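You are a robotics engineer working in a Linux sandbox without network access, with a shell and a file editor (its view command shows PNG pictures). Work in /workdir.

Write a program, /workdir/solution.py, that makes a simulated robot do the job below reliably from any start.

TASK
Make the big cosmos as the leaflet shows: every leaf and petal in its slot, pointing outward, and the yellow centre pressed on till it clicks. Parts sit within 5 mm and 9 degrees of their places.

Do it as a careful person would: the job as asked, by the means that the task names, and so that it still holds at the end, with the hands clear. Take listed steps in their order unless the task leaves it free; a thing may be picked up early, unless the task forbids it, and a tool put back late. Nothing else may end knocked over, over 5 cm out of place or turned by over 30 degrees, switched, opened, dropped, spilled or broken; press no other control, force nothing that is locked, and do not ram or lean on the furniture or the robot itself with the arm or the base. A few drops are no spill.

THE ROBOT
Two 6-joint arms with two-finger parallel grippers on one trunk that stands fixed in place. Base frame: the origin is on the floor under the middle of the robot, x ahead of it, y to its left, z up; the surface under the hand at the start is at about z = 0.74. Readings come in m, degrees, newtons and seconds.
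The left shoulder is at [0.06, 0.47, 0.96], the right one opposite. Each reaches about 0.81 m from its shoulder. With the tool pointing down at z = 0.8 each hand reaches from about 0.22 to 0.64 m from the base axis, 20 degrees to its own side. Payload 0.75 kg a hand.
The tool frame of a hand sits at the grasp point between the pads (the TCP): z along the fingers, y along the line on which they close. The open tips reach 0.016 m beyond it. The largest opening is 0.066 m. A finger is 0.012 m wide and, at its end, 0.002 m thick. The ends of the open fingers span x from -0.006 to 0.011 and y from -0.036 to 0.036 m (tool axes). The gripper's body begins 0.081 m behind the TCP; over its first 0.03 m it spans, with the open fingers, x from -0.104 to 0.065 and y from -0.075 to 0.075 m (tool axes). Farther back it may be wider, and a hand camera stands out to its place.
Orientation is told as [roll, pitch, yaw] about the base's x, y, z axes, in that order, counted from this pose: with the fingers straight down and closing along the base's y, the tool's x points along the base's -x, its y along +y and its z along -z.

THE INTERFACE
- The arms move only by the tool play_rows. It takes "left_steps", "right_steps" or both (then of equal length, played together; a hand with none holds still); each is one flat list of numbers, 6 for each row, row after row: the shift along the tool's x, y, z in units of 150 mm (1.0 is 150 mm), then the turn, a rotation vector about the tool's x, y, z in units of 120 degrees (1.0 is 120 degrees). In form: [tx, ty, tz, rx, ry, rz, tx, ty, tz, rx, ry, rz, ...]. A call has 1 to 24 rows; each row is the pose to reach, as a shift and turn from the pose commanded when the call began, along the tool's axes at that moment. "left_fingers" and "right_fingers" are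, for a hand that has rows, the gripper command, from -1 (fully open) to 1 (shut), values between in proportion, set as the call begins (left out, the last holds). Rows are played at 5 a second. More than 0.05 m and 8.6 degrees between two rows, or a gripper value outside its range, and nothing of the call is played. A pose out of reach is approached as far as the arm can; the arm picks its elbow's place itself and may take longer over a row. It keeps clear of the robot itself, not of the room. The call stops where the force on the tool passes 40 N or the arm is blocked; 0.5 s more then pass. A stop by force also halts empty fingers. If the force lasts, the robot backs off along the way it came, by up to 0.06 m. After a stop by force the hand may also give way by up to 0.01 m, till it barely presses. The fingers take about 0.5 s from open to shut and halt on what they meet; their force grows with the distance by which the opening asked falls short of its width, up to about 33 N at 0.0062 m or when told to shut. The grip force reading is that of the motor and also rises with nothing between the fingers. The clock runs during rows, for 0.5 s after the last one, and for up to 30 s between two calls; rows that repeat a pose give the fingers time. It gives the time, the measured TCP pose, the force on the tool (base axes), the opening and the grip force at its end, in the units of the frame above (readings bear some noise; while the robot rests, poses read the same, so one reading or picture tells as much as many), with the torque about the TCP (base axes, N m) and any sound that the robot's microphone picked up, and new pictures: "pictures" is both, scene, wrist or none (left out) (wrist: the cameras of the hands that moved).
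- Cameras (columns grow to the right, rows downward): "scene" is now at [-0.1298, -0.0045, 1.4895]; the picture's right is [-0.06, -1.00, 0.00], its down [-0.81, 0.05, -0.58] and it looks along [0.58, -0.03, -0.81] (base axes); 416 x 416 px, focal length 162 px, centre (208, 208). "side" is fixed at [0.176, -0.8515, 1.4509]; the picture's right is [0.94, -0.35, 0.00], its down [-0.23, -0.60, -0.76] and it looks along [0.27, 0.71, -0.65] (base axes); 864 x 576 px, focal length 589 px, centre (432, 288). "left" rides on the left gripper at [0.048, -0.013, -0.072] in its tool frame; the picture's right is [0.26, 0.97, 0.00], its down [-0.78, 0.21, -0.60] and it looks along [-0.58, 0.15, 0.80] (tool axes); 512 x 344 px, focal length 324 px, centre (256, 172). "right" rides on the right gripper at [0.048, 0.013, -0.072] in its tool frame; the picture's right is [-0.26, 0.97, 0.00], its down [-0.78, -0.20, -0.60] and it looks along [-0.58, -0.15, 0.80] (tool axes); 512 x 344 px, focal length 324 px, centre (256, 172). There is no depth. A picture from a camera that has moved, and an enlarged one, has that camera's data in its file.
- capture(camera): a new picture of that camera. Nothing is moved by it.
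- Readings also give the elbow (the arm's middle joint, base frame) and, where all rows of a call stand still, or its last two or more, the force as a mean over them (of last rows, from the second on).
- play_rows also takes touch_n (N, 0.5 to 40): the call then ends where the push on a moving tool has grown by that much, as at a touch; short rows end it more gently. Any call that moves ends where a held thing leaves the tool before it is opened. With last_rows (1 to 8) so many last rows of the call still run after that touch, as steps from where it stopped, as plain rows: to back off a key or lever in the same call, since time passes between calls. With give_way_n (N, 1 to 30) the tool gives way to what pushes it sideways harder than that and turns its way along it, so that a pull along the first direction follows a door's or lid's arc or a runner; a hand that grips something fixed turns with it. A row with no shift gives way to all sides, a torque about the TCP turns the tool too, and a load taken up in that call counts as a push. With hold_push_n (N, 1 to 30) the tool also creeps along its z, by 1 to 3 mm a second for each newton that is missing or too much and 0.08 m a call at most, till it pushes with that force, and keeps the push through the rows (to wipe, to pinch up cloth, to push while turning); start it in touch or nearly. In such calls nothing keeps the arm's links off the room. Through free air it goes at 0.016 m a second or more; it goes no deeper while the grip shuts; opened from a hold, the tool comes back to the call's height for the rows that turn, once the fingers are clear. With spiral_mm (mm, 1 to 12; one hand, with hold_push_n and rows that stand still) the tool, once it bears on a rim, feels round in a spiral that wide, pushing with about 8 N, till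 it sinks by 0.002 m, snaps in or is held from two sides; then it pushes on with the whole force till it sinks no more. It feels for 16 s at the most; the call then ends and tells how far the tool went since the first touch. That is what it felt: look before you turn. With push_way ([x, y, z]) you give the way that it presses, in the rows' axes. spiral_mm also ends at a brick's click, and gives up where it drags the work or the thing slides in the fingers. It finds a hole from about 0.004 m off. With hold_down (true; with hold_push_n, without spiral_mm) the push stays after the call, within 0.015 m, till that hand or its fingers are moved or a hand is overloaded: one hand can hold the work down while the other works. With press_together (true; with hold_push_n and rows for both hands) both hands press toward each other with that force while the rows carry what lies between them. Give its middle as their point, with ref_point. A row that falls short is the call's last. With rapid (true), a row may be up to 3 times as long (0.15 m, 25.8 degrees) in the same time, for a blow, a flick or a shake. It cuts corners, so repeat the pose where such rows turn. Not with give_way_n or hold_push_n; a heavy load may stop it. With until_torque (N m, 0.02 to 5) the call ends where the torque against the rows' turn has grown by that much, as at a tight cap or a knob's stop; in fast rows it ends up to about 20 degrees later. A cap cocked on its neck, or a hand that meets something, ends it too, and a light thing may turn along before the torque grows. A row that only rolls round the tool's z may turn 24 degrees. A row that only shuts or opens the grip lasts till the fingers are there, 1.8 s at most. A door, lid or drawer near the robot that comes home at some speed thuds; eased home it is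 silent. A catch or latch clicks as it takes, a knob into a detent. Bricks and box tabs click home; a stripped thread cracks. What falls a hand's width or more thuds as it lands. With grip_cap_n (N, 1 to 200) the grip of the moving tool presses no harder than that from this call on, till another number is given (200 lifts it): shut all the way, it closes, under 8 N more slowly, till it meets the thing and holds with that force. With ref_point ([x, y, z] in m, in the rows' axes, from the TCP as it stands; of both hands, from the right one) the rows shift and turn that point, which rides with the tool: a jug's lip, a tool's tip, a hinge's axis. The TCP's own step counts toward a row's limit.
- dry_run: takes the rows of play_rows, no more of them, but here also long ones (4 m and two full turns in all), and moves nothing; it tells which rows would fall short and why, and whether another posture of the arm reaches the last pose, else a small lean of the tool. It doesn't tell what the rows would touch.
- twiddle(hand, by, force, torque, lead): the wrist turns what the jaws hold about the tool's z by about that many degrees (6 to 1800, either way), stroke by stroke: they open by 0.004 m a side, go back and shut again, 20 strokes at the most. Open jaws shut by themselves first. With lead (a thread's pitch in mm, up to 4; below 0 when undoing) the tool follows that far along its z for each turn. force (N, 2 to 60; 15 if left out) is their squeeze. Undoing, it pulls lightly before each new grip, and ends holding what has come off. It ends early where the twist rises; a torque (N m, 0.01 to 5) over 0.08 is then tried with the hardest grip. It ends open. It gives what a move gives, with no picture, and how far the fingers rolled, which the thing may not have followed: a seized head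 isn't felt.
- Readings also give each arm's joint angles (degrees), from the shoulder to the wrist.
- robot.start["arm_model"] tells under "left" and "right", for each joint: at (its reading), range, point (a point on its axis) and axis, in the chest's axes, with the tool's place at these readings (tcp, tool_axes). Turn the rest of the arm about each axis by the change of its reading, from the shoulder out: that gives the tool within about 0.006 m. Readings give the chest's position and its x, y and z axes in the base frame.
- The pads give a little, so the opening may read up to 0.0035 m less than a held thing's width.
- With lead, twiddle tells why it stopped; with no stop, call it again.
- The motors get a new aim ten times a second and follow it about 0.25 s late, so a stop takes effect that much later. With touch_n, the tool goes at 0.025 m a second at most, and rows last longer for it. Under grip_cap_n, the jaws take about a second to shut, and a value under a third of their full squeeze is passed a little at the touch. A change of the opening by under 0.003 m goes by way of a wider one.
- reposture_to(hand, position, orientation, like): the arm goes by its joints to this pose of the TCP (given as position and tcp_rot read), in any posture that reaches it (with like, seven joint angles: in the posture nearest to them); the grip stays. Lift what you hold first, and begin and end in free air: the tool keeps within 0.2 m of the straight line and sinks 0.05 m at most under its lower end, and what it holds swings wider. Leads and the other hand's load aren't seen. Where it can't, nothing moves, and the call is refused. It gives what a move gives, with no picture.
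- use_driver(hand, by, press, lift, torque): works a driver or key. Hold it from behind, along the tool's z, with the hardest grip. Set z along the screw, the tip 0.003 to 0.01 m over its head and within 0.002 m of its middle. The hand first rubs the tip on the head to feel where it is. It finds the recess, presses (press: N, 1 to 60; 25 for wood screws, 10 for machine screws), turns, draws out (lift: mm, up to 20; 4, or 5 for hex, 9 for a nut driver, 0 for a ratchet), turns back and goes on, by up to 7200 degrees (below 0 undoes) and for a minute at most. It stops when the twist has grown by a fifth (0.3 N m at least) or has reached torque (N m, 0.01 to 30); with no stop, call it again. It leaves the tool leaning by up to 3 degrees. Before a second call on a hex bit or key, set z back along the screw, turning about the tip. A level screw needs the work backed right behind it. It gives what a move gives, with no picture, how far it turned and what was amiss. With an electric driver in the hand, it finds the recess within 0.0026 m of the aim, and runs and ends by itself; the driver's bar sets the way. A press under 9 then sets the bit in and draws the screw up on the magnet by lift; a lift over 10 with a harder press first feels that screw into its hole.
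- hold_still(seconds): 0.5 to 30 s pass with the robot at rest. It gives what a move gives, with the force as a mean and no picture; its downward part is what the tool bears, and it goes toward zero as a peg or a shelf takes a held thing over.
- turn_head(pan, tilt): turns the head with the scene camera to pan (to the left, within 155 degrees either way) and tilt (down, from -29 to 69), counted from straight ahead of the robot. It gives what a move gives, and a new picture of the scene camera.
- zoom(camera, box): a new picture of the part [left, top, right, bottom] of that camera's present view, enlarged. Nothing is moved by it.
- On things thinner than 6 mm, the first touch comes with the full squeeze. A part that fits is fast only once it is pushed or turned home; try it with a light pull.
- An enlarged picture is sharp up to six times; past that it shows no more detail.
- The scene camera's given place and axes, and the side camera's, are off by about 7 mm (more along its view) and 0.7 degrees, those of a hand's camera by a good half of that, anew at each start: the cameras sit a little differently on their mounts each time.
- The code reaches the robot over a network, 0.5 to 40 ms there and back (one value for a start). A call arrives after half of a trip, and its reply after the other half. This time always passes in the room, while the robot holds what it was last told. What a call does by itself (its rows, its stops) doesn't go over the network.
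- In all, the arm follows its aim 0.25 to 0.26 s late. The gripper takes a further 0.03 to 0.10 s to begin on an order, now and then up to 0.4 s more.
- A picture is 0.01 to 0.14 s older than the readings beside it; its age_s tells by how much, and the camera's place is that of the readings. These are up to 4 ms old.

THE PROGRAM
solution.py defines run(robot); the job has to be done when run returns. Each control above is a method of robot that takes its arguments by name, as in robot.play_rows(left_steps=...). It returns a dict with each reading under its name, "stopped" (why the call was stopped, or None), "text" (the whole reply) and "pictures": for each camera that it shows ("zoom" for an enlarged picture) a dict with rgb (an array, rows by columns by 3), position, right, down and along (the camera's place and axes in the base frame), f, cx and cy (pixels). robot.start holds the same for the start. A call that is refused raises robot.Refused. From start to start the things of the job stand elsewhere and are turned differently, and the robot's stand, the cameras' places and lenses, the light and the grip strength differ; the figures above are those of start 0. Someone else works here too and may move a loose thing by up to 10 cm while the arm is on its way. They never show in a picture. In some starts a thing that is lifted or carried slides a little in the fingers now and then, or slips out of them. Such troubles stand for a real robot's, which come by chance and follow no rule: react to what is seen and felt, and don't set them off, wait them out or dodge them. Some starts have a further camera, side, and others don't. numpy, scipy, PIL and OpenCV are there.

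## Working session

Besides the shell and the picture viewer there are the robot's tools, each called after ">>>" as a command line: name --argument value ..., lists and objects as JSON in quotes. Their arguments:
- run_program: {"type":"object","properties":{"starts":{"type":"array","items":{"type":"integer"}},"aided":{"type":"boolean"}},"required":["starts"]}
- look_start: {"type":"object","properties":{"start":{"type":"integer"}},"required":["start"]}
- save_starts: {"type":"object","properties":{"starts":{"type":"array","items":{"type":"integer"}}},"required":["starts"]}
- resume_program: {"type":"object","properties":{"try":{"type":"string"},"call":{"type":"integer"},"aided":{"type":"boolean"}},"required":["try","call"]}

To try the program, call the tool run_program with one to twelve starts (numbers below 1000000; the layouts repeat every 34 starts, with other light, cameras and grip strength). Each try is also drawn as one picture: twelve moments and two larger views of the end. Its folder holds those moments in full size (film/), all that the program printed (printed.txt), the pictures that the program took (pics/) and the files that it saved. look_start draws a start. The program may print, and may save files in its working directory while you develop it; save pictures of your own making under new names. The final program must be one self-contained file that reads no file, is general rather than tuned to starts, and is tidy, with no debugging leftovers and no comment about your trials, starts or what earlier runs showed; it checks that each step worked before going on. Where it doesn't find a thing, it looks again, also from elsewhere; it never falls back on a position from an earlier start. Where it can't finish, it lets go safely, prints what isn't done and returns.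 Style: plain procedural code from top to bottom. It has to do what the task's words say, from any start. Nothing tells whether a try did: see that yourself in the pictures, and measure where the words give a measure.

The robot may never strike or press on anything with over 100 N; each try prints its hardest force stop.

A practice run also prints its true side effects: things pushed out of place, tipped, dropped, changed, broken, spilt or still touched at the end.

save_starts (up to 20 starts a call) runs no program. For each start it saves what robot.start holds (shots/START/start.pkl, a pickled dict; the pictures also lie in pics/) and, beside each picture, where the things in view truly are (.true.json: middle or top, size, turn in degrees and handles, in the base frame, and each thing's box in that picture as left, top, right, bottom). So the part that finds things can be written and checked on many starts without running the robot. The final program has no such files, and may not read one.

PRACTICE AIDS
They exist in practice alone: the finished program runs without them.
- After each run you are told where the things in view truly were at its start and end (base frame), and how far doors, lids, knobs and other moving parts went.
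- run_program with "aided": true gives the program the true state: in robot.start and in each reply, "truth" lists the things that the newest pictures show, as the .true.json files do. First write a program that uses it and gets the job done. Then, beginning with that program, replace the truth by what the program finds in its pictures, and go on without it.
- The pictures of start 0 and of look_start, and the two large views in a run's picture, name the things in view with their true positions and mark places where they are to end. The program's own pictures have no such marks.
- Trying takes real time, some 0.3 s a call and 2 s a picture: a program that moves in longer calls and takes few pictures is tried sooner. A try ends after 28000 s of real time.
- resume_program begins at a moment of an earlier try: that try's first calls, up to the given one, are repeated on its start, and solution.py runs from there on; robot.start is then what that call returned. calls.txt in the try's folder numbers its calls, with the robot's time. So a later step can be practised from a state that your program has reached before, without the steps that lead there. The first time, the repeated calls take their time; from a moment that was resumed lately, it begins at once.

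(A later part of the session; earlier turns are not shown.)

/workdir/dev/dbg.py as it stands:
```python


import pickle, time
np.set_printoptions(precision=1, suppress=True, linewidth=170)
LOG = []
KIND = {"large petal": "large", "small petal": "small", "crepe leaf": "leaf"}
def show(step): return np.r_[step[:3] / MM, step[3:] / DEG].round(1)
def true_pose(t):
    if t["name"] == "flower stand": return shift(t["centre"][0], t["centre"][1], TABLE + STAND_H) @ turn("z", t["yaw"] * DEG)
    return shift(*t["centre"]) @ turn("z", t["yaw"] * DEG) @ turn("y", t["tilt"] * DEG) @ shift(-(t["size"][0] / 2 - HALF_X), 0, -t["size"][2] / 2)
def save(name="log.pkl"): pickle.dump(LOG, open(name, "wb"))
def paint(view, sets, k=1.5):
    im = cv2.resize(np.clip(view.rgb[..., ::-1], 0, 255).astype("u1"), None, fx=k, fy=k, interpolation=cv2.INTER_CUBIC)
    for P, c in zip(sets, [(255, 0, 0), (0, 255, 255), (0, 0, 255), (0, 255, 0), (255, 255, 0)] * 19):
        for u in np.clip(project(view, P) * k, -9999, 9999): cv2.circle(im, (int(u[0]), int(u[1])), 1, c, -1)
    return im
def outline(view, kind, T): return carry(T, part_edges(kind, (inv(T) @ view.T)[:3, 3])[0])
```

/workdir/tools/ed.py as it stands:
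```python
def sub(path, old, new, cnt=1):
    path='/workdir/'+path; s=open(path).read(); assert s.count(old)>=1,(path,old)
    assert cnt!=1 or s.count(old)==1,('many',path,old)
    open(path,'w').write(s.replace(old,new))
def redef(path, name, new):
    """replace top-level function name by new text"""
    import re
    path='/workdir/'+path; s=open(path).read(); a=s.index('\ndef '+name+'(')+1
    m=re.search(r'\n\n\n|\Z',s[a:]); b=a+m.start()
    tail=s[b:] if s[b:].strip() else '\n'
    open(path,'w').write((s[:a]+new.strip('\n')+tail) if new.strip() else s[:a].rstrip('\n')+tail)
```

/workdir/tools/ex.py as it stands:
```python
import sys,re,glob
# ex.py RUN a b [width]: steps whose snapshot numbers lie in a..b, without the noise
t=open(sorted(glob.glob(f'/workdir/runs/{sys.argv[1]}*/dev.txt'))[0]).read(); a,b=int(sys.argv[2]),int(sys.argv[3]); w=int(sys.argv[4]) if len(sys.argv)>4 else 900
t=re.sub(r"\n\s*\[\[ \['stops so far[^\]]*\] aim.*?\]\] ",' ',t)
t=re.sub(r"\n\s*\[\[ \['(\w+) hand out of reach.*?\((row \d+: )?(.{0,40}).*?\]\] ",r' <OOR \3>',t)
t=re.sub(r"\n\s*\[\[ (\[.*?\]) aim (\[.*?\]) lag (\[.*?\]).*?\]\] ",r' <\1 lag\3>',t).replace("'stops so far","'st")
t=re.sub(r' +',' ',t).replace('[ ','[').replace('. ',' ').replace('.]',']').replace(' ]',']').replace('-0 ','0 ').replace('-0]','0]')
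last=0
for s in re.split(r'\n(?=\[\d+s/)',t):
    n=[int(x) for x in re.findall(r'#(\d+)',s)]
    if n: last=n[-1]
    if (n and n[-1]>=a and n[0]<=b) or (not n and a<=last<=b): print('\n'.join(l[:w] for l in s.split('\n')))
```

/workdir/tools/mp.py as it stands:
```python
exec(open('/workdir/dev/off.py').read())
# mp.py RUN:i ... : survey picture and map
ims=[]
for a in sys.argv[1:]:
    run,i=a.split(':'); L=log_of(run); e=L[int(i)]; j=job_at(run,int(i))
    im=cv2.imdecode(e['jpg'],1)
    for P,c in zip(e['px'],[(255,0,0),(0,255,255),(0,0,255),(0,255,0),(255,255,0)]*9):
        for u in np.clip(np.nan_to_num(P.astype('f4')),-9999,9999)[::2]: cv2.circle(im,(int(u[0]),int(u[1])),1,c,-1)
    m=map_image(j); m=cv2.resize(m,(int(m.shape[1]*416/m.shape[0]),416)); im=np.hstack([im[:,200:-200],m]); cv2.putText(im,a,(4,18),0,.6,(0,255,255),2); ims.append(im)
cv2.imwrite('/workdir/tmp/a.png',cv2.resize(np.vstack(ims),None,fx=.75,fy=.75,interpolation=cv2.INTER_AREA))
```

```bash
cd /workdir; f(){ python tools/ex.py "$@" | sed -e 's/ la[01]\.[0-9]*//g; s/ sm[01]\.[0-9]*//g' | cut -c1-560; echo; }; f 031_start41 103 110; f 031_start49 3 9; f 031_start49 177 184; f 031_start72 202 208; f 031_start72 246 256;  f 031_start84 128 130; f 031_start84 274 277; f 031_start84 351 360; f 031_start53 210 214; f 031_start43 28 29
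```

```text
[694s/445] TAKE left large [600 393] up[-43 0 89] grip6 -24[-2 0 20] askew0 cost1.07 w0.546 see #102 [1.01] [-1 5 -3 0 1 2] fol #103 0.99 [0 0 1 0 -1 0] fol #104 0.95 [0 0 0 0 0 0] 
 !! something is in the left hand's way [1.01] {'stand': 0.85, 'part': 0.95, 'track': 1.85} #105at [1.7 0.2 3.7] 
[728s/474] SURVEY #106 stand [605 -306] -138 ce0.81 @332
[729s/474] TAKE left large [362 314] up[-3 1 99] grip4 -14[-2.4 0 20] askew0 cost1.06 w0.304 see #107 [0.94, 0.57] [0 0 -1 0 1 2] fol #108 0.97 [1 -1 1 -1 0 0] fol #109 0.99 [1 0 -1 0 0 0] at [0.1 0.6 -0.1] shut11.2 held #110 1.0 -14[-1.1 0.1 19.2] d [1.3 0.2 -1.2 0.4] @344

[88s/9] TAKE right leaf [657 -262] up[-57 -1 81] grip12 -62[1.2 0 19] askew10 cost1.58 w0.564 see #1 [1.01] [-16 12 -4 1 3 3] fol #2 0.96 [4 -1 8 3 -3 -1] fol #3 0.31 [1 -1 0 0 0 0] fol #4 0.94 [0 -1 0 0 0 0] 
 !! something is in the right hand's way [1.01] {'stand': 0.98, 'part': 0.94} #5at [2.3 1.5 3.2] 
[138s/57] SURVEY #6 stand [631 -61] -112 le1.00 ce0.83 @29
[139s/57] TAKE right leaf [656 -262] up[-58 -2 81] grip13 -62f[1.2 0 19] askew0 cost1.90 w0.588 see #7 [1.04] [-5 11 0 4 0 4] fol #8 0.91 [0 -3 2 1 0 0] fol #9 0.84 [0 -1 0 0 0 0] at [-0.4 0.8 0.8] shut10.9 held #10 0.94 -62f[2.4 0.1 17.3] d [-0.1 -0.2 -1.7 -0.3] @41

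[1293s/901] TAKE left large [661 420] up[-42 18 88] grip8 -34[-1.5 0 20] askew0 cost1.52 w0.555 see #176 [0.62, 0.46] [1 -3 1 0 0 3] fol #177 0.92 [-2 3 -1 1 0 0] fol #178 0.95 [0 -1 0 0 0 0] 
 !! something is in the left hand's way [0.62, 0.46] {'stand': 0.57, 'part': 0.95, 'track': 1.52} #179at [-2.9 0.4 -3.5] 
[1344s/938] SURVEY #180 stand [570 -194] -121 ce0.86 @606
[1348s/938] TAKE left large [425 213] up[-1 2 99] grip6 -24[-2 0 20] askew0 cost1.54 w0.385 see #181 [0.95] [1 0 -1 0 1 2] fol #182 0.98 [-3 -4 3 -2 1 -1] fol #183 0.96 [1 0 -1 0 -1 0] at [-0.3 1.3 0.5] shut10.9 held #184 0.75 -24[-1.1 -0.1 19.8] d [0.5 0.3 0 -0.6] @618

[1520s/1008] TAKE right small [277 -268] up[-68 -24 68] grip6 -24[-2 0 20] askew0 cost0.05 w0.336 see #201 [0.71, 0.45] [7 8 2 -1 -3 -1] fol #202 0.95 [-2 3 0 -1 -1 0] <["right hand out of reach, approached as far as the arm can: row 1 (row 1: the arm would meet the robot's body; short by 0.018 m and 2.0 degrees)"] lag[0.4 3.7 1 -3.2 -2.5 3.9]>fol #203 0.94 [0 0 0 0 0 0] <["right hand out of reach, approached as far as the arm can: row 1 (row 1: the arm would meet the robot's body; short by 0.018 m and 1.0 degrees)"] lag[-0.4 4.5 1.3 -3.9 -3.6 4.4]> <["r
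 !! something is in the right hand's way [0.71, 0.45] {'stand': 0.65, 'part': 0.94, 'track': 1.39} #204at [6.4 -10.3 -31] 
[1563s/1040] SURVEY #205 stand [396 -33] -41 ce0.73 @684
[1573s/1040] TAKE right small [372 -390] up[-73 0 68] grip6 -24[-2 0 20] askew0 cost0.13 w0.328 see #206 [0.99] [5 -6 4 0 0 0] fol #207 0.94 [0 1 -2 -1 0 0] fol #208 0.96 [0 0 -1 0 0 0] at [-0.4 0.2 -0.7] shut10.7 held #209 0.9 -22[-1.2 -0.2 21.7] d [0.7 0 0.7 -2] @696

[1805s/1182] TAKE right small [277 -268] up[-69 -28 66] grip6 -24[-2 0 20] askew16 cost1.54 w0.339 see #245 [0.69, 0.43] [3 8 1 -1 -1 -1] fol #246 0.95 [-2 2 -2 1 0 0] fol #247 0.94 [0 0 1 -1 0 0] <["right hand out of reach, approached as far as the arm can: row 1 (row 1: the arm would meet the robot's body; short by 0.005 m and 1.0 degrees)"] lag[-0.5 1.1 0.5 -0.4 -1.1 0.5]> <["right hand out of reach, approached as far as the arm can: row 1 (row 1: the arm would meet the robot's body; short by 0.013 m and 1.0 degrees)"] lag[-0.7 1.5 0.7 -0.8 -1.9 0.7]>
 !! something is in the right hand's way [0.69, 0.43] {'stand': 0.68, 'part': 0.94, 'track': 1.05} #248at [1.8 -2.6 -5.9] 
[1836s/1212] SURVEY #249 stand [396 -33] -41 ce0.75 @812
[1841s/1212] TAKE right small [279 -268] up[-69 -36 61] grip10 -48[-0.2 0 19.5] askew10 cost2.34 w0.278 see #250 [0.67, 0.41] [2 3 1 2 4 -1] fol #251 0.92 [-2 -1 2 -1 0 0] fol #252 0.94 [0 0 0 0 0 0] at [0 -0.5 0.5] shut10.9 held #253 0.97 -47[-0.3 -0.2 18.9] d [-1.2 0 0.2 -0.7] @826
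[1864s/1238] SET DOWN risk0.0 held #254 0.8 d [0.2 0.2 0 -0.1] <["stopped in row 5 (right hand): the force on the tool changed by as much as was asked; the commanded pose now lies on the row's line, as far along as the tool got"] lag[0.5 0.5 0 0.5 -1.6 -0.7]>[375 -400 742] 120 @834
[1886s/1254] TAKE right small [375 -400] up[-52 0 85] grip6 -24[-2 0 20] askew0 cost0.12 w0.313 see #255 [1.0] [0 10 6 1 0 0] fol #256 0.95 [1 -6 -2 0 0 0] fol #257 0.96 [0 1 -2 1 0 0] at [0 0 0.9] shut10.7 held #258 0.98 -24[-0.6 -0.1 18.9] d [0.7 0.1 -0.7 0] @846

[813s/530] TAKE left large [663 93] up[-41 3 91] grip0 -0[-5.5 0 18] askew39 cost9.90 w0.580 see #126 [0.77, 0.56] [4 3 0 -4 -3 1] fol #127 0.88 [1 9 -2 0 0 0] fol #128 0.89 [1 2 0 0 0 0] fol #129 0.38 [0 -1 0 0 0 0] at [0.9 -0.4 0] shut0.0 
 !! the fingers missed the large part [0.77, 0.56] {'stand': 0.99, 'part': 0.38, 'track': 2.57} #130

[1694s/1135] TAKE left small [650 384] up[-71 -1 69] grip8 -34[-1.5 0 20] askew0 cost0.09 w0.560 see #273 [1.0, 0.45] [2 6 8 -1 0 0] fol #274 0.89 [-1 -5 -3 -1 1 0] fol #275 0.87 [1 0 0 0 0 0] 
 !! something is in the left hand's way [1.0, 0.45] {'stand': 0.92, 'part': 0.87, 'track': 2.01} #276at [-3.1 1.2 -5.6] 
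[1732s/1161] SURVEY #277 stand [471 -18] -4 ce0.84 @866

[2163s/1527] SLIDE to [511 -33] 118 stand #351 0.66 [-12.3 3.9 -1.1 -0.1] tw[0 -2.1 -1.4] stand #352 0.53 [-2.7 1.1 -2.7 0.1] tw[1.9 -2.3 -1.6] 
 !! something is in the right hand's way [0.85] {'stand': 0.53, 'part': 0.56, 'track': 1.16} #353at [-1.6 -0.5 -5.8] 
[2189s/1555] SURVEY #354 stand [466 40] 137 ce0.85 @1135
[2192s/1555] SLIDE to [511 -41] 146 stand #355 0.72 [-3.5 -9.8 2.2 3.9] tw[-0.2 -2.2 -1.9] stand #356 0.76 [-2.3 -0.1 -4.3 0.2] tw[-0.4 -2.4 -1.9] 
 !! something is in the right hand's way [0.85] {'stand': 0.76, 'part': 0.54, 'track': 0.58} #357at [0.8 -2.6 -5.1] 
[2221s/1581] SURVEY #358 stand [463 31] 133 ce0.83 @1151
[2222s/1581] TAKE right centre [662 -212] up[0 0 99] grip48 -25f[1.7 0 4] askew0 cost0.66 w0.572 see #359 [0.99] [-3 2 -2 0 0 0] fol #360 1.0 [0 0 0 0 0 0] fol #361 1.0 [0 0 0 0 0 0] at [0.2 -0.3 0.5] shut37.8 held #362 1.0 -27f[1.8 -0.1 3.4] d [-0.2 -0.1 -0.2 0.2] @1166

[1231s/828] INSERT small 1 w0.570 held #194 0.83 d [0.3 0.2 -0.4 0.1] stand #195 0.65 [0.9 -1.3 0.1 0.2] tw[0.7 -0.2 1.6] held #196 0.78 d [1.8 1 -4 2.5] stand #198 0.61 [0.4 -0.1 0.6 0.1] 
 PUSH from [-0.4 0.9 6.4] sunk [-1.8 0.8 0.6] 3x => False [1.9 1.7 -0.1] held #199 0.96 d [-0.8 -0.8 1.3 4.7] stand #201 0.57 [0 0.4 0.1 0.1] 
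 PUSH from [1.5 -0.7 8.1] sunk [0.3 0.3 0] 8x held #202 0.68 d [-0.3 -0.7 -1.6 2.2] => False [0.2 -0.6 -9.5] held #203 0.88 d [3.2 1.6 -3.3 0.4] stand #205 0.59 [0.2 -0.3 0 -0.3] 
 PUSH from [0.7 -2 9.7] sunk [-1.3 0.1 1.3] 4x => False [1.2 1.3 0.9] held #206 0.87 d [-1.3 -0.9 2.5 0.2] stand #208 0.52 [0.3 0.1 0.6 0] 
 PUSH from [2.9 -0.9 11.6] sunk [0.4 0.3 -0.2] 4x => False [2.4 1.9 -0.4] held #209 0.8 d [1.1 0.6 -2 0.7] stand #211 0.52 [0.1 -0.2 -0.5 0.1] 
[1312s/878] SET DOWN risk0.0 held #212 0.8 d [-2 -1.4 6.6 -4.5] [375 -175 742] 150 @641
[1343s/896] TAKE right small [375 -175] up[-52 0 85] grip8 -34[-1.5 0 20] askew0 cost0.27 w0.431 see #213 [1.01, 0.36] [1 0 5 -1 1 0] 
 !! the small part was lost from sight [1.01, 0.36] {'stand': 0.52, 'part': 0.04, 'track': 1.35} #214

[224s/118] INSERT leaf 0 w0.522 held #28 0.91 d [-0.7 0.1 -2.2 -4.4] 
 !! the stand is not where it was seen [1.0] {'stand': 0.18, 'part': 0.51, 'track': 0.48} #29
```

```bash
cd /workdir; python tools/mp.py 031_start41:104 031_start49:4 031_start49:178 031_start72:203 031_start72:247 031_start84:128 031_start84:275 031_start84:352 031_start84:356 031_start53:213 031_start53:214 031_start43:29
```

```text
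Traceback (most recent call last):
  File "/workdir/tools/mp.py", line 5, in <module>
    run,i=a.split(':'); L=log_of(run); e=L[int(i)]; j=job_at(run,int(i))
                                                      ~~~~~~^^^^^^^^^^^^
  File "<string>", line 40, in job_at
KeyError: 'job'
```

View /workdir/tmp/a.png

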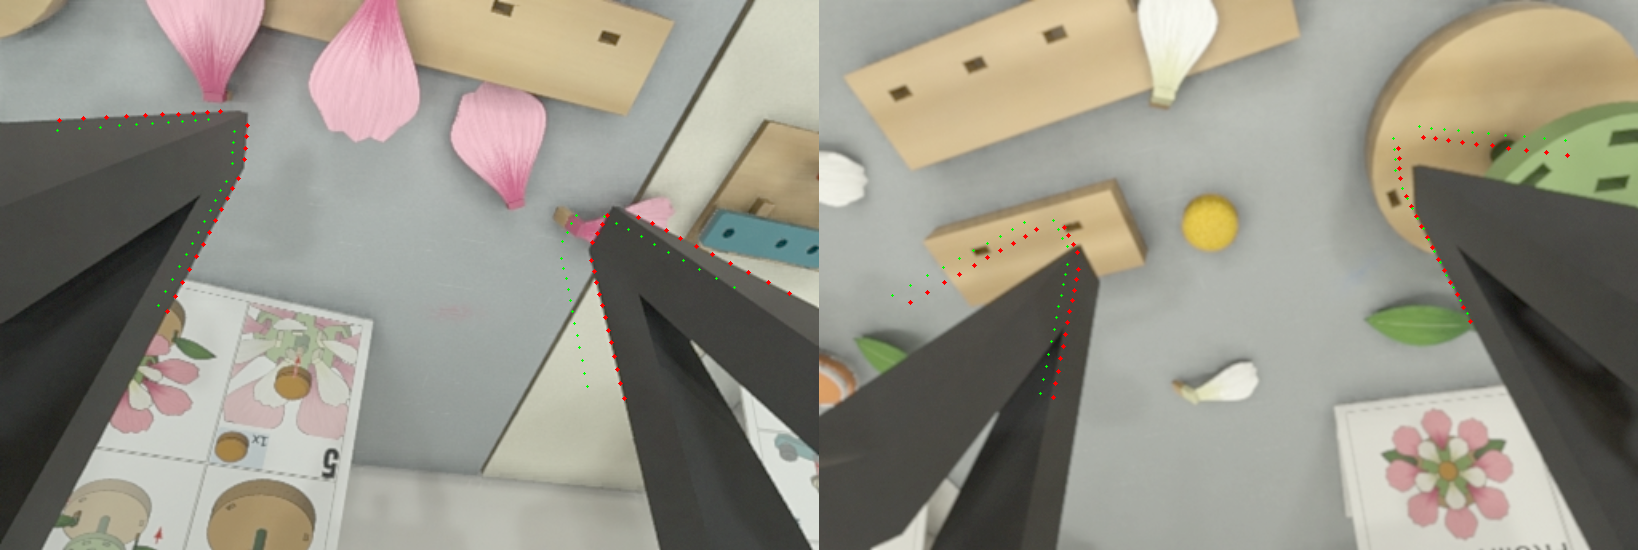

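```bash
cd /workdir; wc -l src/*.py; cat mk.sh; ls runs | tail -30; cat tools/hd.py
```

```text
   130 src/a_geom.py
   169 src/b_model.py
   395 src/c_vision.py
   196 src/d_motion.py
   188 src/e_world.py
   463 src/f_plan.py
   394 src/g_act.py
   121 src/h_run.py
  2056 total
#!/bin/bash
# usage: mk.sh experiment.py : builds solution.py from src + debug helpers + experiment
cd /workdir; cat src/*.py dev/dbg.py "$@" > solution.py; python -m py_compile solution.py
027_start14
027_start15
027_start3
027_start4
027_start6
027_start7
028_start34
028_start35
028_start36
028_start38
028_start39
028_start40
028_start42
028_start50
028_start51
028_start52
029_start35
030_start40
031_start37
031_start41
031_start43
031_start45
031_start47
031_start49
031_start53
031_start69
031_start72
031_start74
031_start84
031_start86
import sys; sys.path.insert(0,'/workdir/tools')
from ed import *
A,B,C,D,E,F,G,H=[f'src/{n}.py' for n in 'a_geom b_model c_vision d_motion e_world f_plan g_act h_run'.split()]
```

```bash
cd /workdir; cat src/g_act.py
```

```text
# ---------------------------------------------------------------- looking with a hand's camera

OPEN, EMPTY = 0.066, 0.001
GAIN = 0.5


def use(job, arm):
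    """Get the other arm out of this one's way."""
    for other in job.arms:
        if other is not arm:
            park(other)


def height_near(job, point):
    """How high the hand must pass within its own length of the point."""
    return ground_of(job, job.stand).fine[(norm(CELLS - point[:2]) < 0.2) & (CELLS[..., 0] > BEAM_X)].max() + 0.03


def see_part(job, arm, view, part):
    """Find a part anew near where it is thought to be. Gives its pose as this arm reckons."""
    def rating(found):
        step = gap(part.pose @ pivot, found[0] @ pivot)
        return found[1] - 5 * norm(step[:2]) - 0.1 * min(norm(step[3:]), 0.5)

    kind, pivot, view = part.kind, shift(*MIDDLE[part.kind]), Record(**{**vars(view), "T": nudged(view.T, -arm.offset)})
    T, fit = polish(lambda poses: part_score(view, kind, poses @ inv(pivot)), part.pose @ pivot,
                    spread_of((7, 7, 2), 0 if kind == "centre" else 3), 9, 250)
    T, met = fit_part([view], kind, T @ inv(pivot), spread_of(2, 3), (2.5, 1.5, 0.8))
    found = [(T, 0.7 * fit + 0.3 * met), *find_parts(view, kind, 2, place_of(part), 0.04)]
    found = [(T, score) for T, score in found if score > 0.45]
    if not found:
        raise Trouble(f"the {kind} part is not where it was seen")
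    T = max(found, key=rating)[0]
    T = nudged(part.pose, (T - part.pose)[:3, 3]) if kind == "centre" else fit_any_way_up(view, kind, T)
    return nudged(T, arm.offset)


def follow_part(arm, earlier, kind, T, mm, degrees):
    """The pose of a part that is near the pose T. An earlier view from elsewhere helps to tell its tilt."""
    def score(poses):
        return part_score(view, kind, poses @ inv(pivot)) + 0.5 * part_score(earlier, kind, poses @ inv(pivot))

    def fit(start):
        found, met = fit_part([view], kind, start, spread_of(mm, degrees), (4, 3, 2, 1.2, 0.8, 0.6), T[2, 2] < 0.985)
        return found, met, met + 0.5 * score(found[None] @ pivot)[0]

    view, pivot = look(arm), shift(*MIDDLE[kind])
    turns = (0,) if kind == "centre" else (0.5, 2, 3) if mm > 4 else (0.5,)
    starts = [polish(score, T @ pivot, spread_of(mm, k * degrees), 10, 250)[0] @ inv(pivot) for k in turns]
    fits = [fit(start) for start in (T, *starts)]
    if max(met for _, met, _ in fits) < 0.8:
        steps = mm * box(*[np.linspace(-3, 3, 13)] * 3)
        scores = part_score(view, kind, nudged(T, steps)) - 5 * norm(steps)
        fits += [fit(nudged(T, step)) for step in steps[np.argsort(-scores)[:8]]]
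    T, met, _ = max(fits, key=lambda fit: fit[2])
    if met < 0.45:
        raise Trouble(f"the {kind} part was lost from sight")
    return T


def see_held(arm, views, loosely=False, with_tab=True):
    """Mend the pose of the held part from these views. Gives the share of its edges that were met."""
    def score(steps):
        return part_score(views[0], kind, pad @ steps @ inv(pad) @ T)

    def fit(step, freedom, reaches=(4, 3, 2, 1.2, 0.8, 0.5, 0.4)):
        found, met = fit_part(views, kind, pad @ step @ inv(pad) @ T, freedom * play_room, reaches, with_tab)
        return found, met, met - min(0.01 * norm(gap(T @ HEAD, found @ HEAD) / spread_of(1, 2)), 0.15)

    kind, tool = arm.kind, views[0].tool
    T, pad = tool @ arm.held, tool @ shift(*PAD) @ shift(0, 0, -0.005)
    play_room = spread_of(1, 2) if kind in ("leaf", "centre") else spread_of((1, 0.3, 1), (0.6, 2, 0.6))
    swung = turn("y", np.arange(-40, 41, 4) * DEG * (kind != "centre"))
    fits = [fit(swung[10], 1, (2, 1.2, 0.8, 0.5, 0.4))]
    if loosely or fits[0][1] < (0.75 if with_tab or kind == "leaf" else 0.5):
        near = [polish(score, step, 2.5 * play_room, 8, 250)[0] for step in (swung[10], swung[score(swung).argmax()])]
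        fits += [fit(step, 2.5) for step in (*near, *swung[8:13:2])]
    if with_tab and max(met for _, met, _ in fits) < 0.6:
        fits += [fit(polish(score, step, spread_of(5, 12 * (kind != "centre")), 10, 400)[0], 3) for step in swung[::4]]
    T, arm.met, _ = max(fits, key=lambda fit: fit[2])
    arm.held = inv(tool) @ T
    return arm.met


def see_stand(job, arm, views, loosely=False):
    """Mend the stand's pose as this arm reckons it. Any lean that it shows tells what the wrist's joints are off."""
    tool, fresh, stand = views[0].tool, arm.stand is None, stand_for(job, arm)
    if arm.kind:
        views = [hide(view, pieces_at(arm.kind, tool @ arm.held), int(view.f / 130)) for view in views]
    fits = [] if loosely else [fit_stand(views, stand, job.filled, spread_of(2, 0.4), (3, 2, 1.2, 0.8, 0.5))]
    if loosely or fits[0][1] < 0.42:
        fits += [fit_stand(views, start, job.filled, spread_of(5, 3 if loosely else 1), (5, 4, 3, 2, 1.2, 0.8, 0.5))
                 for start in (stand, *(track_stand(views[0], stand, job.filled, mm)[0] for mm in (4, 9)))]
    stand, met = max(fits, key=lambda fit: fit[1])
    surprise = norm(gap(nudged(job.stand, arm.offset), stand) / spread_of(45 if arm.tuned else 70, 14))
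    if met < (0.42 if loosely else 0.25) or surprise > 1:
        raise Trouble("the stand is not where it was seen")
    q = joints_for(arm, told(arm))
    axes = np.array([gap(tool_for(arm, q), tool_for(arm, q + step))[3:] / 1e-4 for step in 1e-4 * np.eye(6)[3:]])
    error = gap(stand, job.stand)[3:] * [0, 0, fresh * (0.5 if arm.tuned else 1)] + np.cross(stand[:3, 2], UP)
    change = np.linalg.solve(axes @ axes.T + 0.02 * np.eye(3), axes @ error)
    arm.twist = np.clip(arm.twist + np.r_[0, 0, 0, change], -7 * DEG, 7 * DEG)
    arm.stand = reading(arm) @ inv(tool) @ stand
    if not arm.tuned:
        arm.tuned, arm.offset = True, gap(job.stand, arm.stand)[:3]
    return met


def stand_for(job, arm):
    return nudged(job.stand, arm.offset) if arm.stand is None else arm.stand


def visit_stand(job, arm, like):
    """Have a look at the stand with an empty hand."""
    travel(arm, nudged(viewing_pose(job, arm, job.stand[:3, 3], like, 0.18), arm.offset), opening=OPEN)
    see_stand(job, arm, [look(arm)], loosely=True)


# ---------------------------------------------------------------- taking and setting down

def close_in(arm, T):
    """Bring the tool the last millimetres to T, as near as it gets."""
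    glide(arm, drawn_back(T, 0.005), GAIN)
    for _ in range(3):
        if (missing := glide(arm, T, GAIN)) < 1.5 * MM:
            break
    if missing > 4 * MM:
        raise Trouble(f"something is in the {arm.name} hand's way")


def squared(held, G):
    """How a part lies in the hand once the pads have centred it and turned it square for the grip G."""
    across = held[:3, :3] @ G[:3, 1]
    held = nudged(shift(*PAD), np.r_[0, 0, 0, np.cross(across, [0, 1, 0])]) @ shift(*-PAD) @ held
    return nudged(held, [0, -carry(held @ G, PAD[None])[0, 1], 0])


def lies_otherwise(job, part, T):
    """Whether a close look shows a part turned too far for the chosen grip. If so, its pose is mended."""
    if norm(gap(part.pose, T)[3:]) < 14 * DEG:
        return False
    if part.score < SEEN_CLOSELY:
        job.failed.pop()
    part.pose, part.score = nudged(T, place_of(part) - middle_of(part.kind, T)), SEEN_CLOSELY
    return True


def take(job, pick):
    """Look at a part and pick it up, unless it turns out to lie otherwise than the grip was chosen for."""
    arm, part, kind = pick.arm, pick.part, pick.part.kind
    use(job, arm)
    if not arm.tuned and norm((job.stand[:3, 3] - arm.shoulder)[:2]) < 0.68:
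        visit_stand(job, arm, reading(arm))
    job.failed.append(pick)
    view_from = viewing_pose(job, arm, place_of(part), part.pose @ pick.pose, 0.2)
    travel(arm, nudged(view_from, arm.offset), opening=OPEN)
    first = hide(look(arm), stand_pieces(nudged(job.stand, arm.offset), job.filled), 4)
    T = see_part(job, arm, first, part)
    if lies_otherwise(job, part, T):
        return
    travel(arm, drawn_back(T @ pick.pose, 0.035), height_near(job, place_of(part)))
    for _ in range(3):
        before, T = T, follow_part(arm, first, kind, T, 6, 3)
        if lies_otherwise(job, part, T):
            return
        if norm((T - before)[:3] @ pick.pose @ np.r_[PAD, 1]) < 0.007:
            break
        glide(arm, drawn_back(T @ pick.pose, 0.03), GAIN)
    glide(arm, drawn_back(T @ pick.pose, 0.016), GAIN, opening=max(pick.opening, 0.04))
    T = follow_part(arm, first, kind, T, 3, 2)
    arm.offset += 0.5 * (np.clip(middle_of(kind, T) - place_of(part), -0.04, 0.04) - arm.offset)
    glide(arm, drawn_back(T @ pick.pose, 0.01), GAIN, opening=pick.opening)
    close_in(arm, T @ pick.pose)
    held = squared(inv(reading(arm)) @ T, GRIPS[kind].poses[pick.grip])
    if grip(arm, 0) < EMPTY:
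        raise Trouble(f"the fingers missed the {kind} part")
    arm.kind, arm.held = kind, held
    job.parts = [other for other in job.parts if other is not part]
    glide(arm, raised(reading(arm), 0.045), stride=0.012)
    if see_held(arm, [look(arm)], loosely=True) < 0.4 or opening_of(arm) < EMPTY:
        raise Trouble(f"the {kind} part is not in the hand as it should be")
    job.failed = [other for other in job.failed if not same_part(other.part, part)]


def well_held(arm):
    """Whether the part lies in the fingers so that it can go into its slot."""
    low, high = {"leaf": (0.0365, 0.0415), "centre": (0.035, 0.0395)}.get(arm.kind, (0.009, 0.0123))
    return low < opening_of(arm) < high and arm.met > 0.5 and fit_to_insert(arm.kind, inv(arm.held))


def let_go(arm, opening, distance):
    arm.kind = None
    grip(arm, opening)
    glide(arm, drawn_back(reading(arm), distance), stride=0.02)


def set_down(job, arm):
    """Lay the held part on a free spot, and ease the fingers off it so that it doesn't keel over."""
    for _ in range(3):
        held, (release, spot, risk) = arm.held, choose_spot(job, arm)
        travel(arm, nudged(release, arm.offset + 0.04 * UP) @ inv(held))
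        if see_held(arm, [look(arm)]) < 0.5:
            arm.held = held
        if opening_of(arm) < EMPTY:
            raise Trouble(f"the {arm.kind} part has left the hand")
        if norm(gap(held, arm.held)[3:]) < 7 * DEG:
            break
    T, unsure = nudged(release, arm.offset) @ inv(arm.held), risk > 0.4 or arm.met < 0.5
    glide(arm, raised(T, 0.008), GAIN, 0.005, touch_n=20)
    if not arm.reply["stopped"]:
        glide(arm, raised(T, 0 if unsure else -0.004), stride=0.003, touch_n=20)
    unsure = unsure or (reading(arm) - T)[2, 3] > 0.01
    relax(arm)
    job.parts.append(Record(kind=arm.kind, pose=spot, score=0.9))
    job.stale, job.left_at, arm.kind = job.stale or unsure, spot[:2, 3], None
    grip(arm, opening_of(arm) + 0.004)
    let_go(arm, OPEN if unsure else min(opening_of(arm) + 0.016, OPEN), 0.045)


def slide_stand(job):
    """Take the stand by its boss, ease its weight and slide it to the goal."""
    goal, job.goal, job.stale = job.goal, None, True
    choice = stand_grips(job, goal)
    if choice is None:
        raise Trouble("the stand can't be slid there")
    arm, G = choice
    use(job, arm)
    visit_stand(job, arm, job.stand @ G)
    travel(arm, drawn_back(arm.stand @ G, 0.04), TABLE + STAND_H + 0.05, opening=0.028)
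    see_stand(job, arm, [look(arm)], loosely=True)
    glide(arm, drawn_back(arm.stand @ G, 0.018), GAIN)
    close_in(arm, arm.stand @ G)
    if abs(grip(arm, 0) - 2 * BOSS_R) > 0.003:
        raise Trouble("the fingers missed the stand's boss")
    path = nudged(slide_path(job, goal), gap(job.stand, arm.stand)) @ G
    for other in job.arms:
        other.stand = None
    glide(arm, raised(path[0], 0.02), stride=0.005)
    rows = [within_reach(arm, raised(T, 0.02)) for A, B in zip(path, path[1:]) for T in line(A, B, 0.01)]
    drive(arm, joints_for(arm, np.array(rows)))
    glide(arm, path[-1], stride=0.004)
    relax(arm)
    job.stand = goal
    let_go(arm, 0.028, 0.04)


# ---------------------------------------------------------------- putting a part into its slot

FIRST_LOOK = {"leaf": (LEAF_LOOK, 0, 0.125), "large": (-0.055, 0, 0.05), "small": (-0.042, 0, 0.06)}
AIM = {"leaf": (1.6 * MM, 0.3 * MM), "large": (-1.1 * MM, 0.2 * MM), "small": (-1.9 * MM, 0.2 * MM)}
NUDGES = np.array([(0, 0), (0, 0), (-1.3, 0), (1.5, 0), (0, 1.5), (0, -1.5), (-2.6, 0), (2.8, 0)]) * MM
LEAF_NUDGES = NUDGES[[0, 4, 3, 5, 2, 1, 7, 6]]


def holding(arm, slot, x, y, z):
    """The tool pose that holds the part square to the slot, at that place from its mouth."""
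    return arm.stand @ slot @ shift(x, y, z) @ inv(arm.held)


def tab_at(arm, slot):
    return (inv(arm.stand @ slot) @ reading(arm) @ arm.held)[:3, 3]


def see_both(job, arm, loosely=False, zoom_on=None):
    """Look at the held part and the stand; closely too, if a point is given."""
    views = [look(arm)] + ([] if zoom_on is None else [look(arm, zoom_on, 0.03)])
    in_front = [carry(arm.stand, piece) for piece in (BOSS, PEG)] if arm.kind == "small" and not loosely else []
    held_views = [hide(view, in_front, int(view.f / 200)) for view in views[:1 if arm.kind == "leaf" else 2]]
    if see_held(arm, held_views) < 0.35 or opening_of(arm) < EMPTY:
        raise Trouble(f"the {arm.kind} part has left the hand")
    see_stand(job, arm, views, loosely)


def beside_peg(arm, stand, slot, side, height):
    """The tool pose that holds the centre to one side of the peg, which it would hide from above."""
    T = stand @ slot @ shift(0, 0, height) @ inv(arm.held)
    return nudged(T, (0.038 * side * T[:3, 1] + 0.3 * (height - 0.02) * T[:3, 0]) * [1, 1, 0])


def see_from_both_sides(job, arm, slot):
    """Find the peg. Errors of the two looks cancel."""
    stands = []
    for side in (1, -1):
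        glide(arm, beside_peg(arm, arm.stand, slot, side, 0.025), GAIN)
        see_both(job, arm)
        stands.append(arm.stand)
    arm.stand = nudged(stands[0], gap(*stands) / 2)


def push_in(arm, slot, nudge):
    """Lower the tab into the slot till it bears on something. Tells whether it went home."""
    held = arm.held
    sink_onto(arm, held[:3, 3], (arm.stand @ slot @ shift(*nudge))[:3, 3], 0.005)
    for depth, least in ((None, -0.009), (0.008, 0.002), (0.013, 0.006), (DEPTH + 0.006, DEPTH - 0.004)):
        if depth:
            glide(arm, holding(arm, slot, *nudge, -depth), stride=0.003)
        if arm.kind == "leaf" and depth != 0.013 or depth == DEPTH + 0.006:
            see_held(arm, [look(arm)], with_tab=False)
        swung = norm(gap(held, arm.held)[3:])
        if -tab_at(arm, slot)[2] < least or swung > (14 if depth else 2.3) * DEG:
            return False
    return True


def feed_in(job, arm, index, slot):
    """Take aim and try till the tab goes into the slot. Tells whether it did."""
    kind, mouth, aim = arm.kind, (arm.stand @ slot)[:3, 3], AIM[arm.kind]
    if kind != "leaf":
        glide(arm, holding(arm, slot, 0, 0, 0.042), GAIN)
    for nudge in np.roll(LEAF_NUDGES if kind == "leaf" else NUDGES, 1 - job.misses[kind][index], 0):
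        if kind == "leaf":
            glide(arm, holding(arm, slot, LEAF_LOOK, 0, 0.012), GAIN)
            see_both(job, arm, zoom_on=mouth)
        glide(arm, holding(arm, slot, 0, 0, 0.018), GAIN)
        glide(arm, holding(arm, slot, 0, 0, 0.009), GAIN)
        see_both(job, arm, zoom_on=None if kind == "leaf" else mouth + [0, 0, 0.012])
        if not well_held(arm):
            break
        for _ in range(3):
            if norm(tab_at(arm, slot) - [0, 0, 0.009]) > 0.005:
                glide(arm, holding(arm, slot, 0, 0, 0.009), GAIN)
        if push_in(arm, slot, aim + nudge):
            return True
        tab, eye = tab_at(arm, slot), (inv(arm.stand @ slot) @ reading(arm) @ arm.mount)[:3, 3]
        if kind != "leaf" and abs(tab[2]) < 0.007:  # resting on the disc, it shows the error along the line of sight
            aim = tab[2] * eye[:2] / max(eye[2], norm(eye[:2])) - [0.5 * MM, 0]
        glide(arm, raised(reading(arm), 0.014 - tab[2]), stride=0.008)
        if not fit_to_insert(kind, inv(arm.held)):
            break
        job.misses[kind][index] += 1
    return False


def press_on(job, arm, slot):
    """Set the centre on its peg and press till it clicks. Tells whether it did."""
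    for nudge in NUDGES:
        see_from_both_sides(job, arm, slot)
        if not well_held(arm):
            break
        for height in (0.016, 0.008):
            glide(arm, holding(arm, slot, 0, 0, height), GAIN)
        arm.heard = ""
        sink_onto(arm, arm.held[:3, 3], (arm.stand @ slot @ shift(*nudge, -0.002))[:3, 3], 0.005)
        for depth, least in ((0.008, -0.002), (0.012, 0.002), (0.017, 0.003), (0.023, 0.004), (0.03, 0.004)):
            glide(arm, holding(arm, slot, *nudge, -depth), stride=0.003)
            if "snap" in arm.heard:
                return True
            if -tab_at(arm, slot)[2] < least:
                break
        glide(arm, raised(reading(arm), 0.023 - tab_at(arm, slot)[2]), stride=0.008)
    return False


def insert(job, arm, index, spin):
    """Put the held part into its place, let go, and see that it sits."""
    kind, slot = arm.kind, SLOTS[arm.kind][index] @ spin
    job.misses[kind][index], job.may_slide, stand = job.misses[kind][index] + 1, True, stand_for(job, arm)
    travel(arm, beside_peg(arm, stand, slot, 1, 0.05) if kind == "centre"
           else stand @ slot @ shift(*FIRST_LOOK[kind]) @ inv(arm.held))
    see_both(job, arm, loosely=True)
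    if not well_held(arm) or not (press_on(job, arm, slot) if kind == "centre" else feed_in(job, arm, index, slot)):
        glide(arm, raised(reading(arm), 0.03))
        return set_down(job, arm)
    for _ in range(3):
        relax(arm)
        width, job.filled[kind][index] = opening_of(arm), True
        let_go(arm, width + 0.009, 0.04)
        if kind == "centre" or (proud := stands_proud(job, arm, kind, index)) < 3 * MM:
            job.dead_ends, job.in_vain, job.stale = [], 0, job.stale or job.filled[kind].all()
            return
        glide(arm, drawn_back(holding(arm, slot, 0, 0, proud - DEPTH), 0.02), GAIN, opening=width + 0.012)
        close_in(arm, holding(arm, slot, 0, 0, proud - DEPTH))
        grip(arm, 0)
        glide(arm, holding(arm, slot, 0, 0, -DEPTH - 0.008), stride=0.003)
    raise Trouble(f"the {kind} part does not go all the way in")


def stands_proud(job, arm, kind, index):
    """How far a part that was let go stands out of its slot."""
    grip(arm, OPEN)
    view = look(arm)
    see_stand(job, arm, [view])
    seat = view.tool @ inv(reading(arm)) @ arm.stand @ SEATS[kind][index]
    starts = seat @ shift(0, 0, np.array([0, 4, 8, 11]) * MM) @ turn("y", np.array([3, 4, 6, 10]) * DEG)
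    fits = [fit_part([view], kind, start, spread_of((1, 1, 2), (2, 3, 2)), (2.5, 2, 1.2, 0.8, 0.6), False)
            for start in starts]
    T, met = max(fits, key=lambda fit: fit[1] - 5 * norm((fit[0] - seat)[:3, 3]))
    error = gap(np.eye(4), inv(seat) @ T)
    if met < 0.35 or norm(error[:2]) > 0.006:
        job.filled[kind][index] = False
        raise Trouble(f"the {kind} part is not in its slot")
    return error[2]
```

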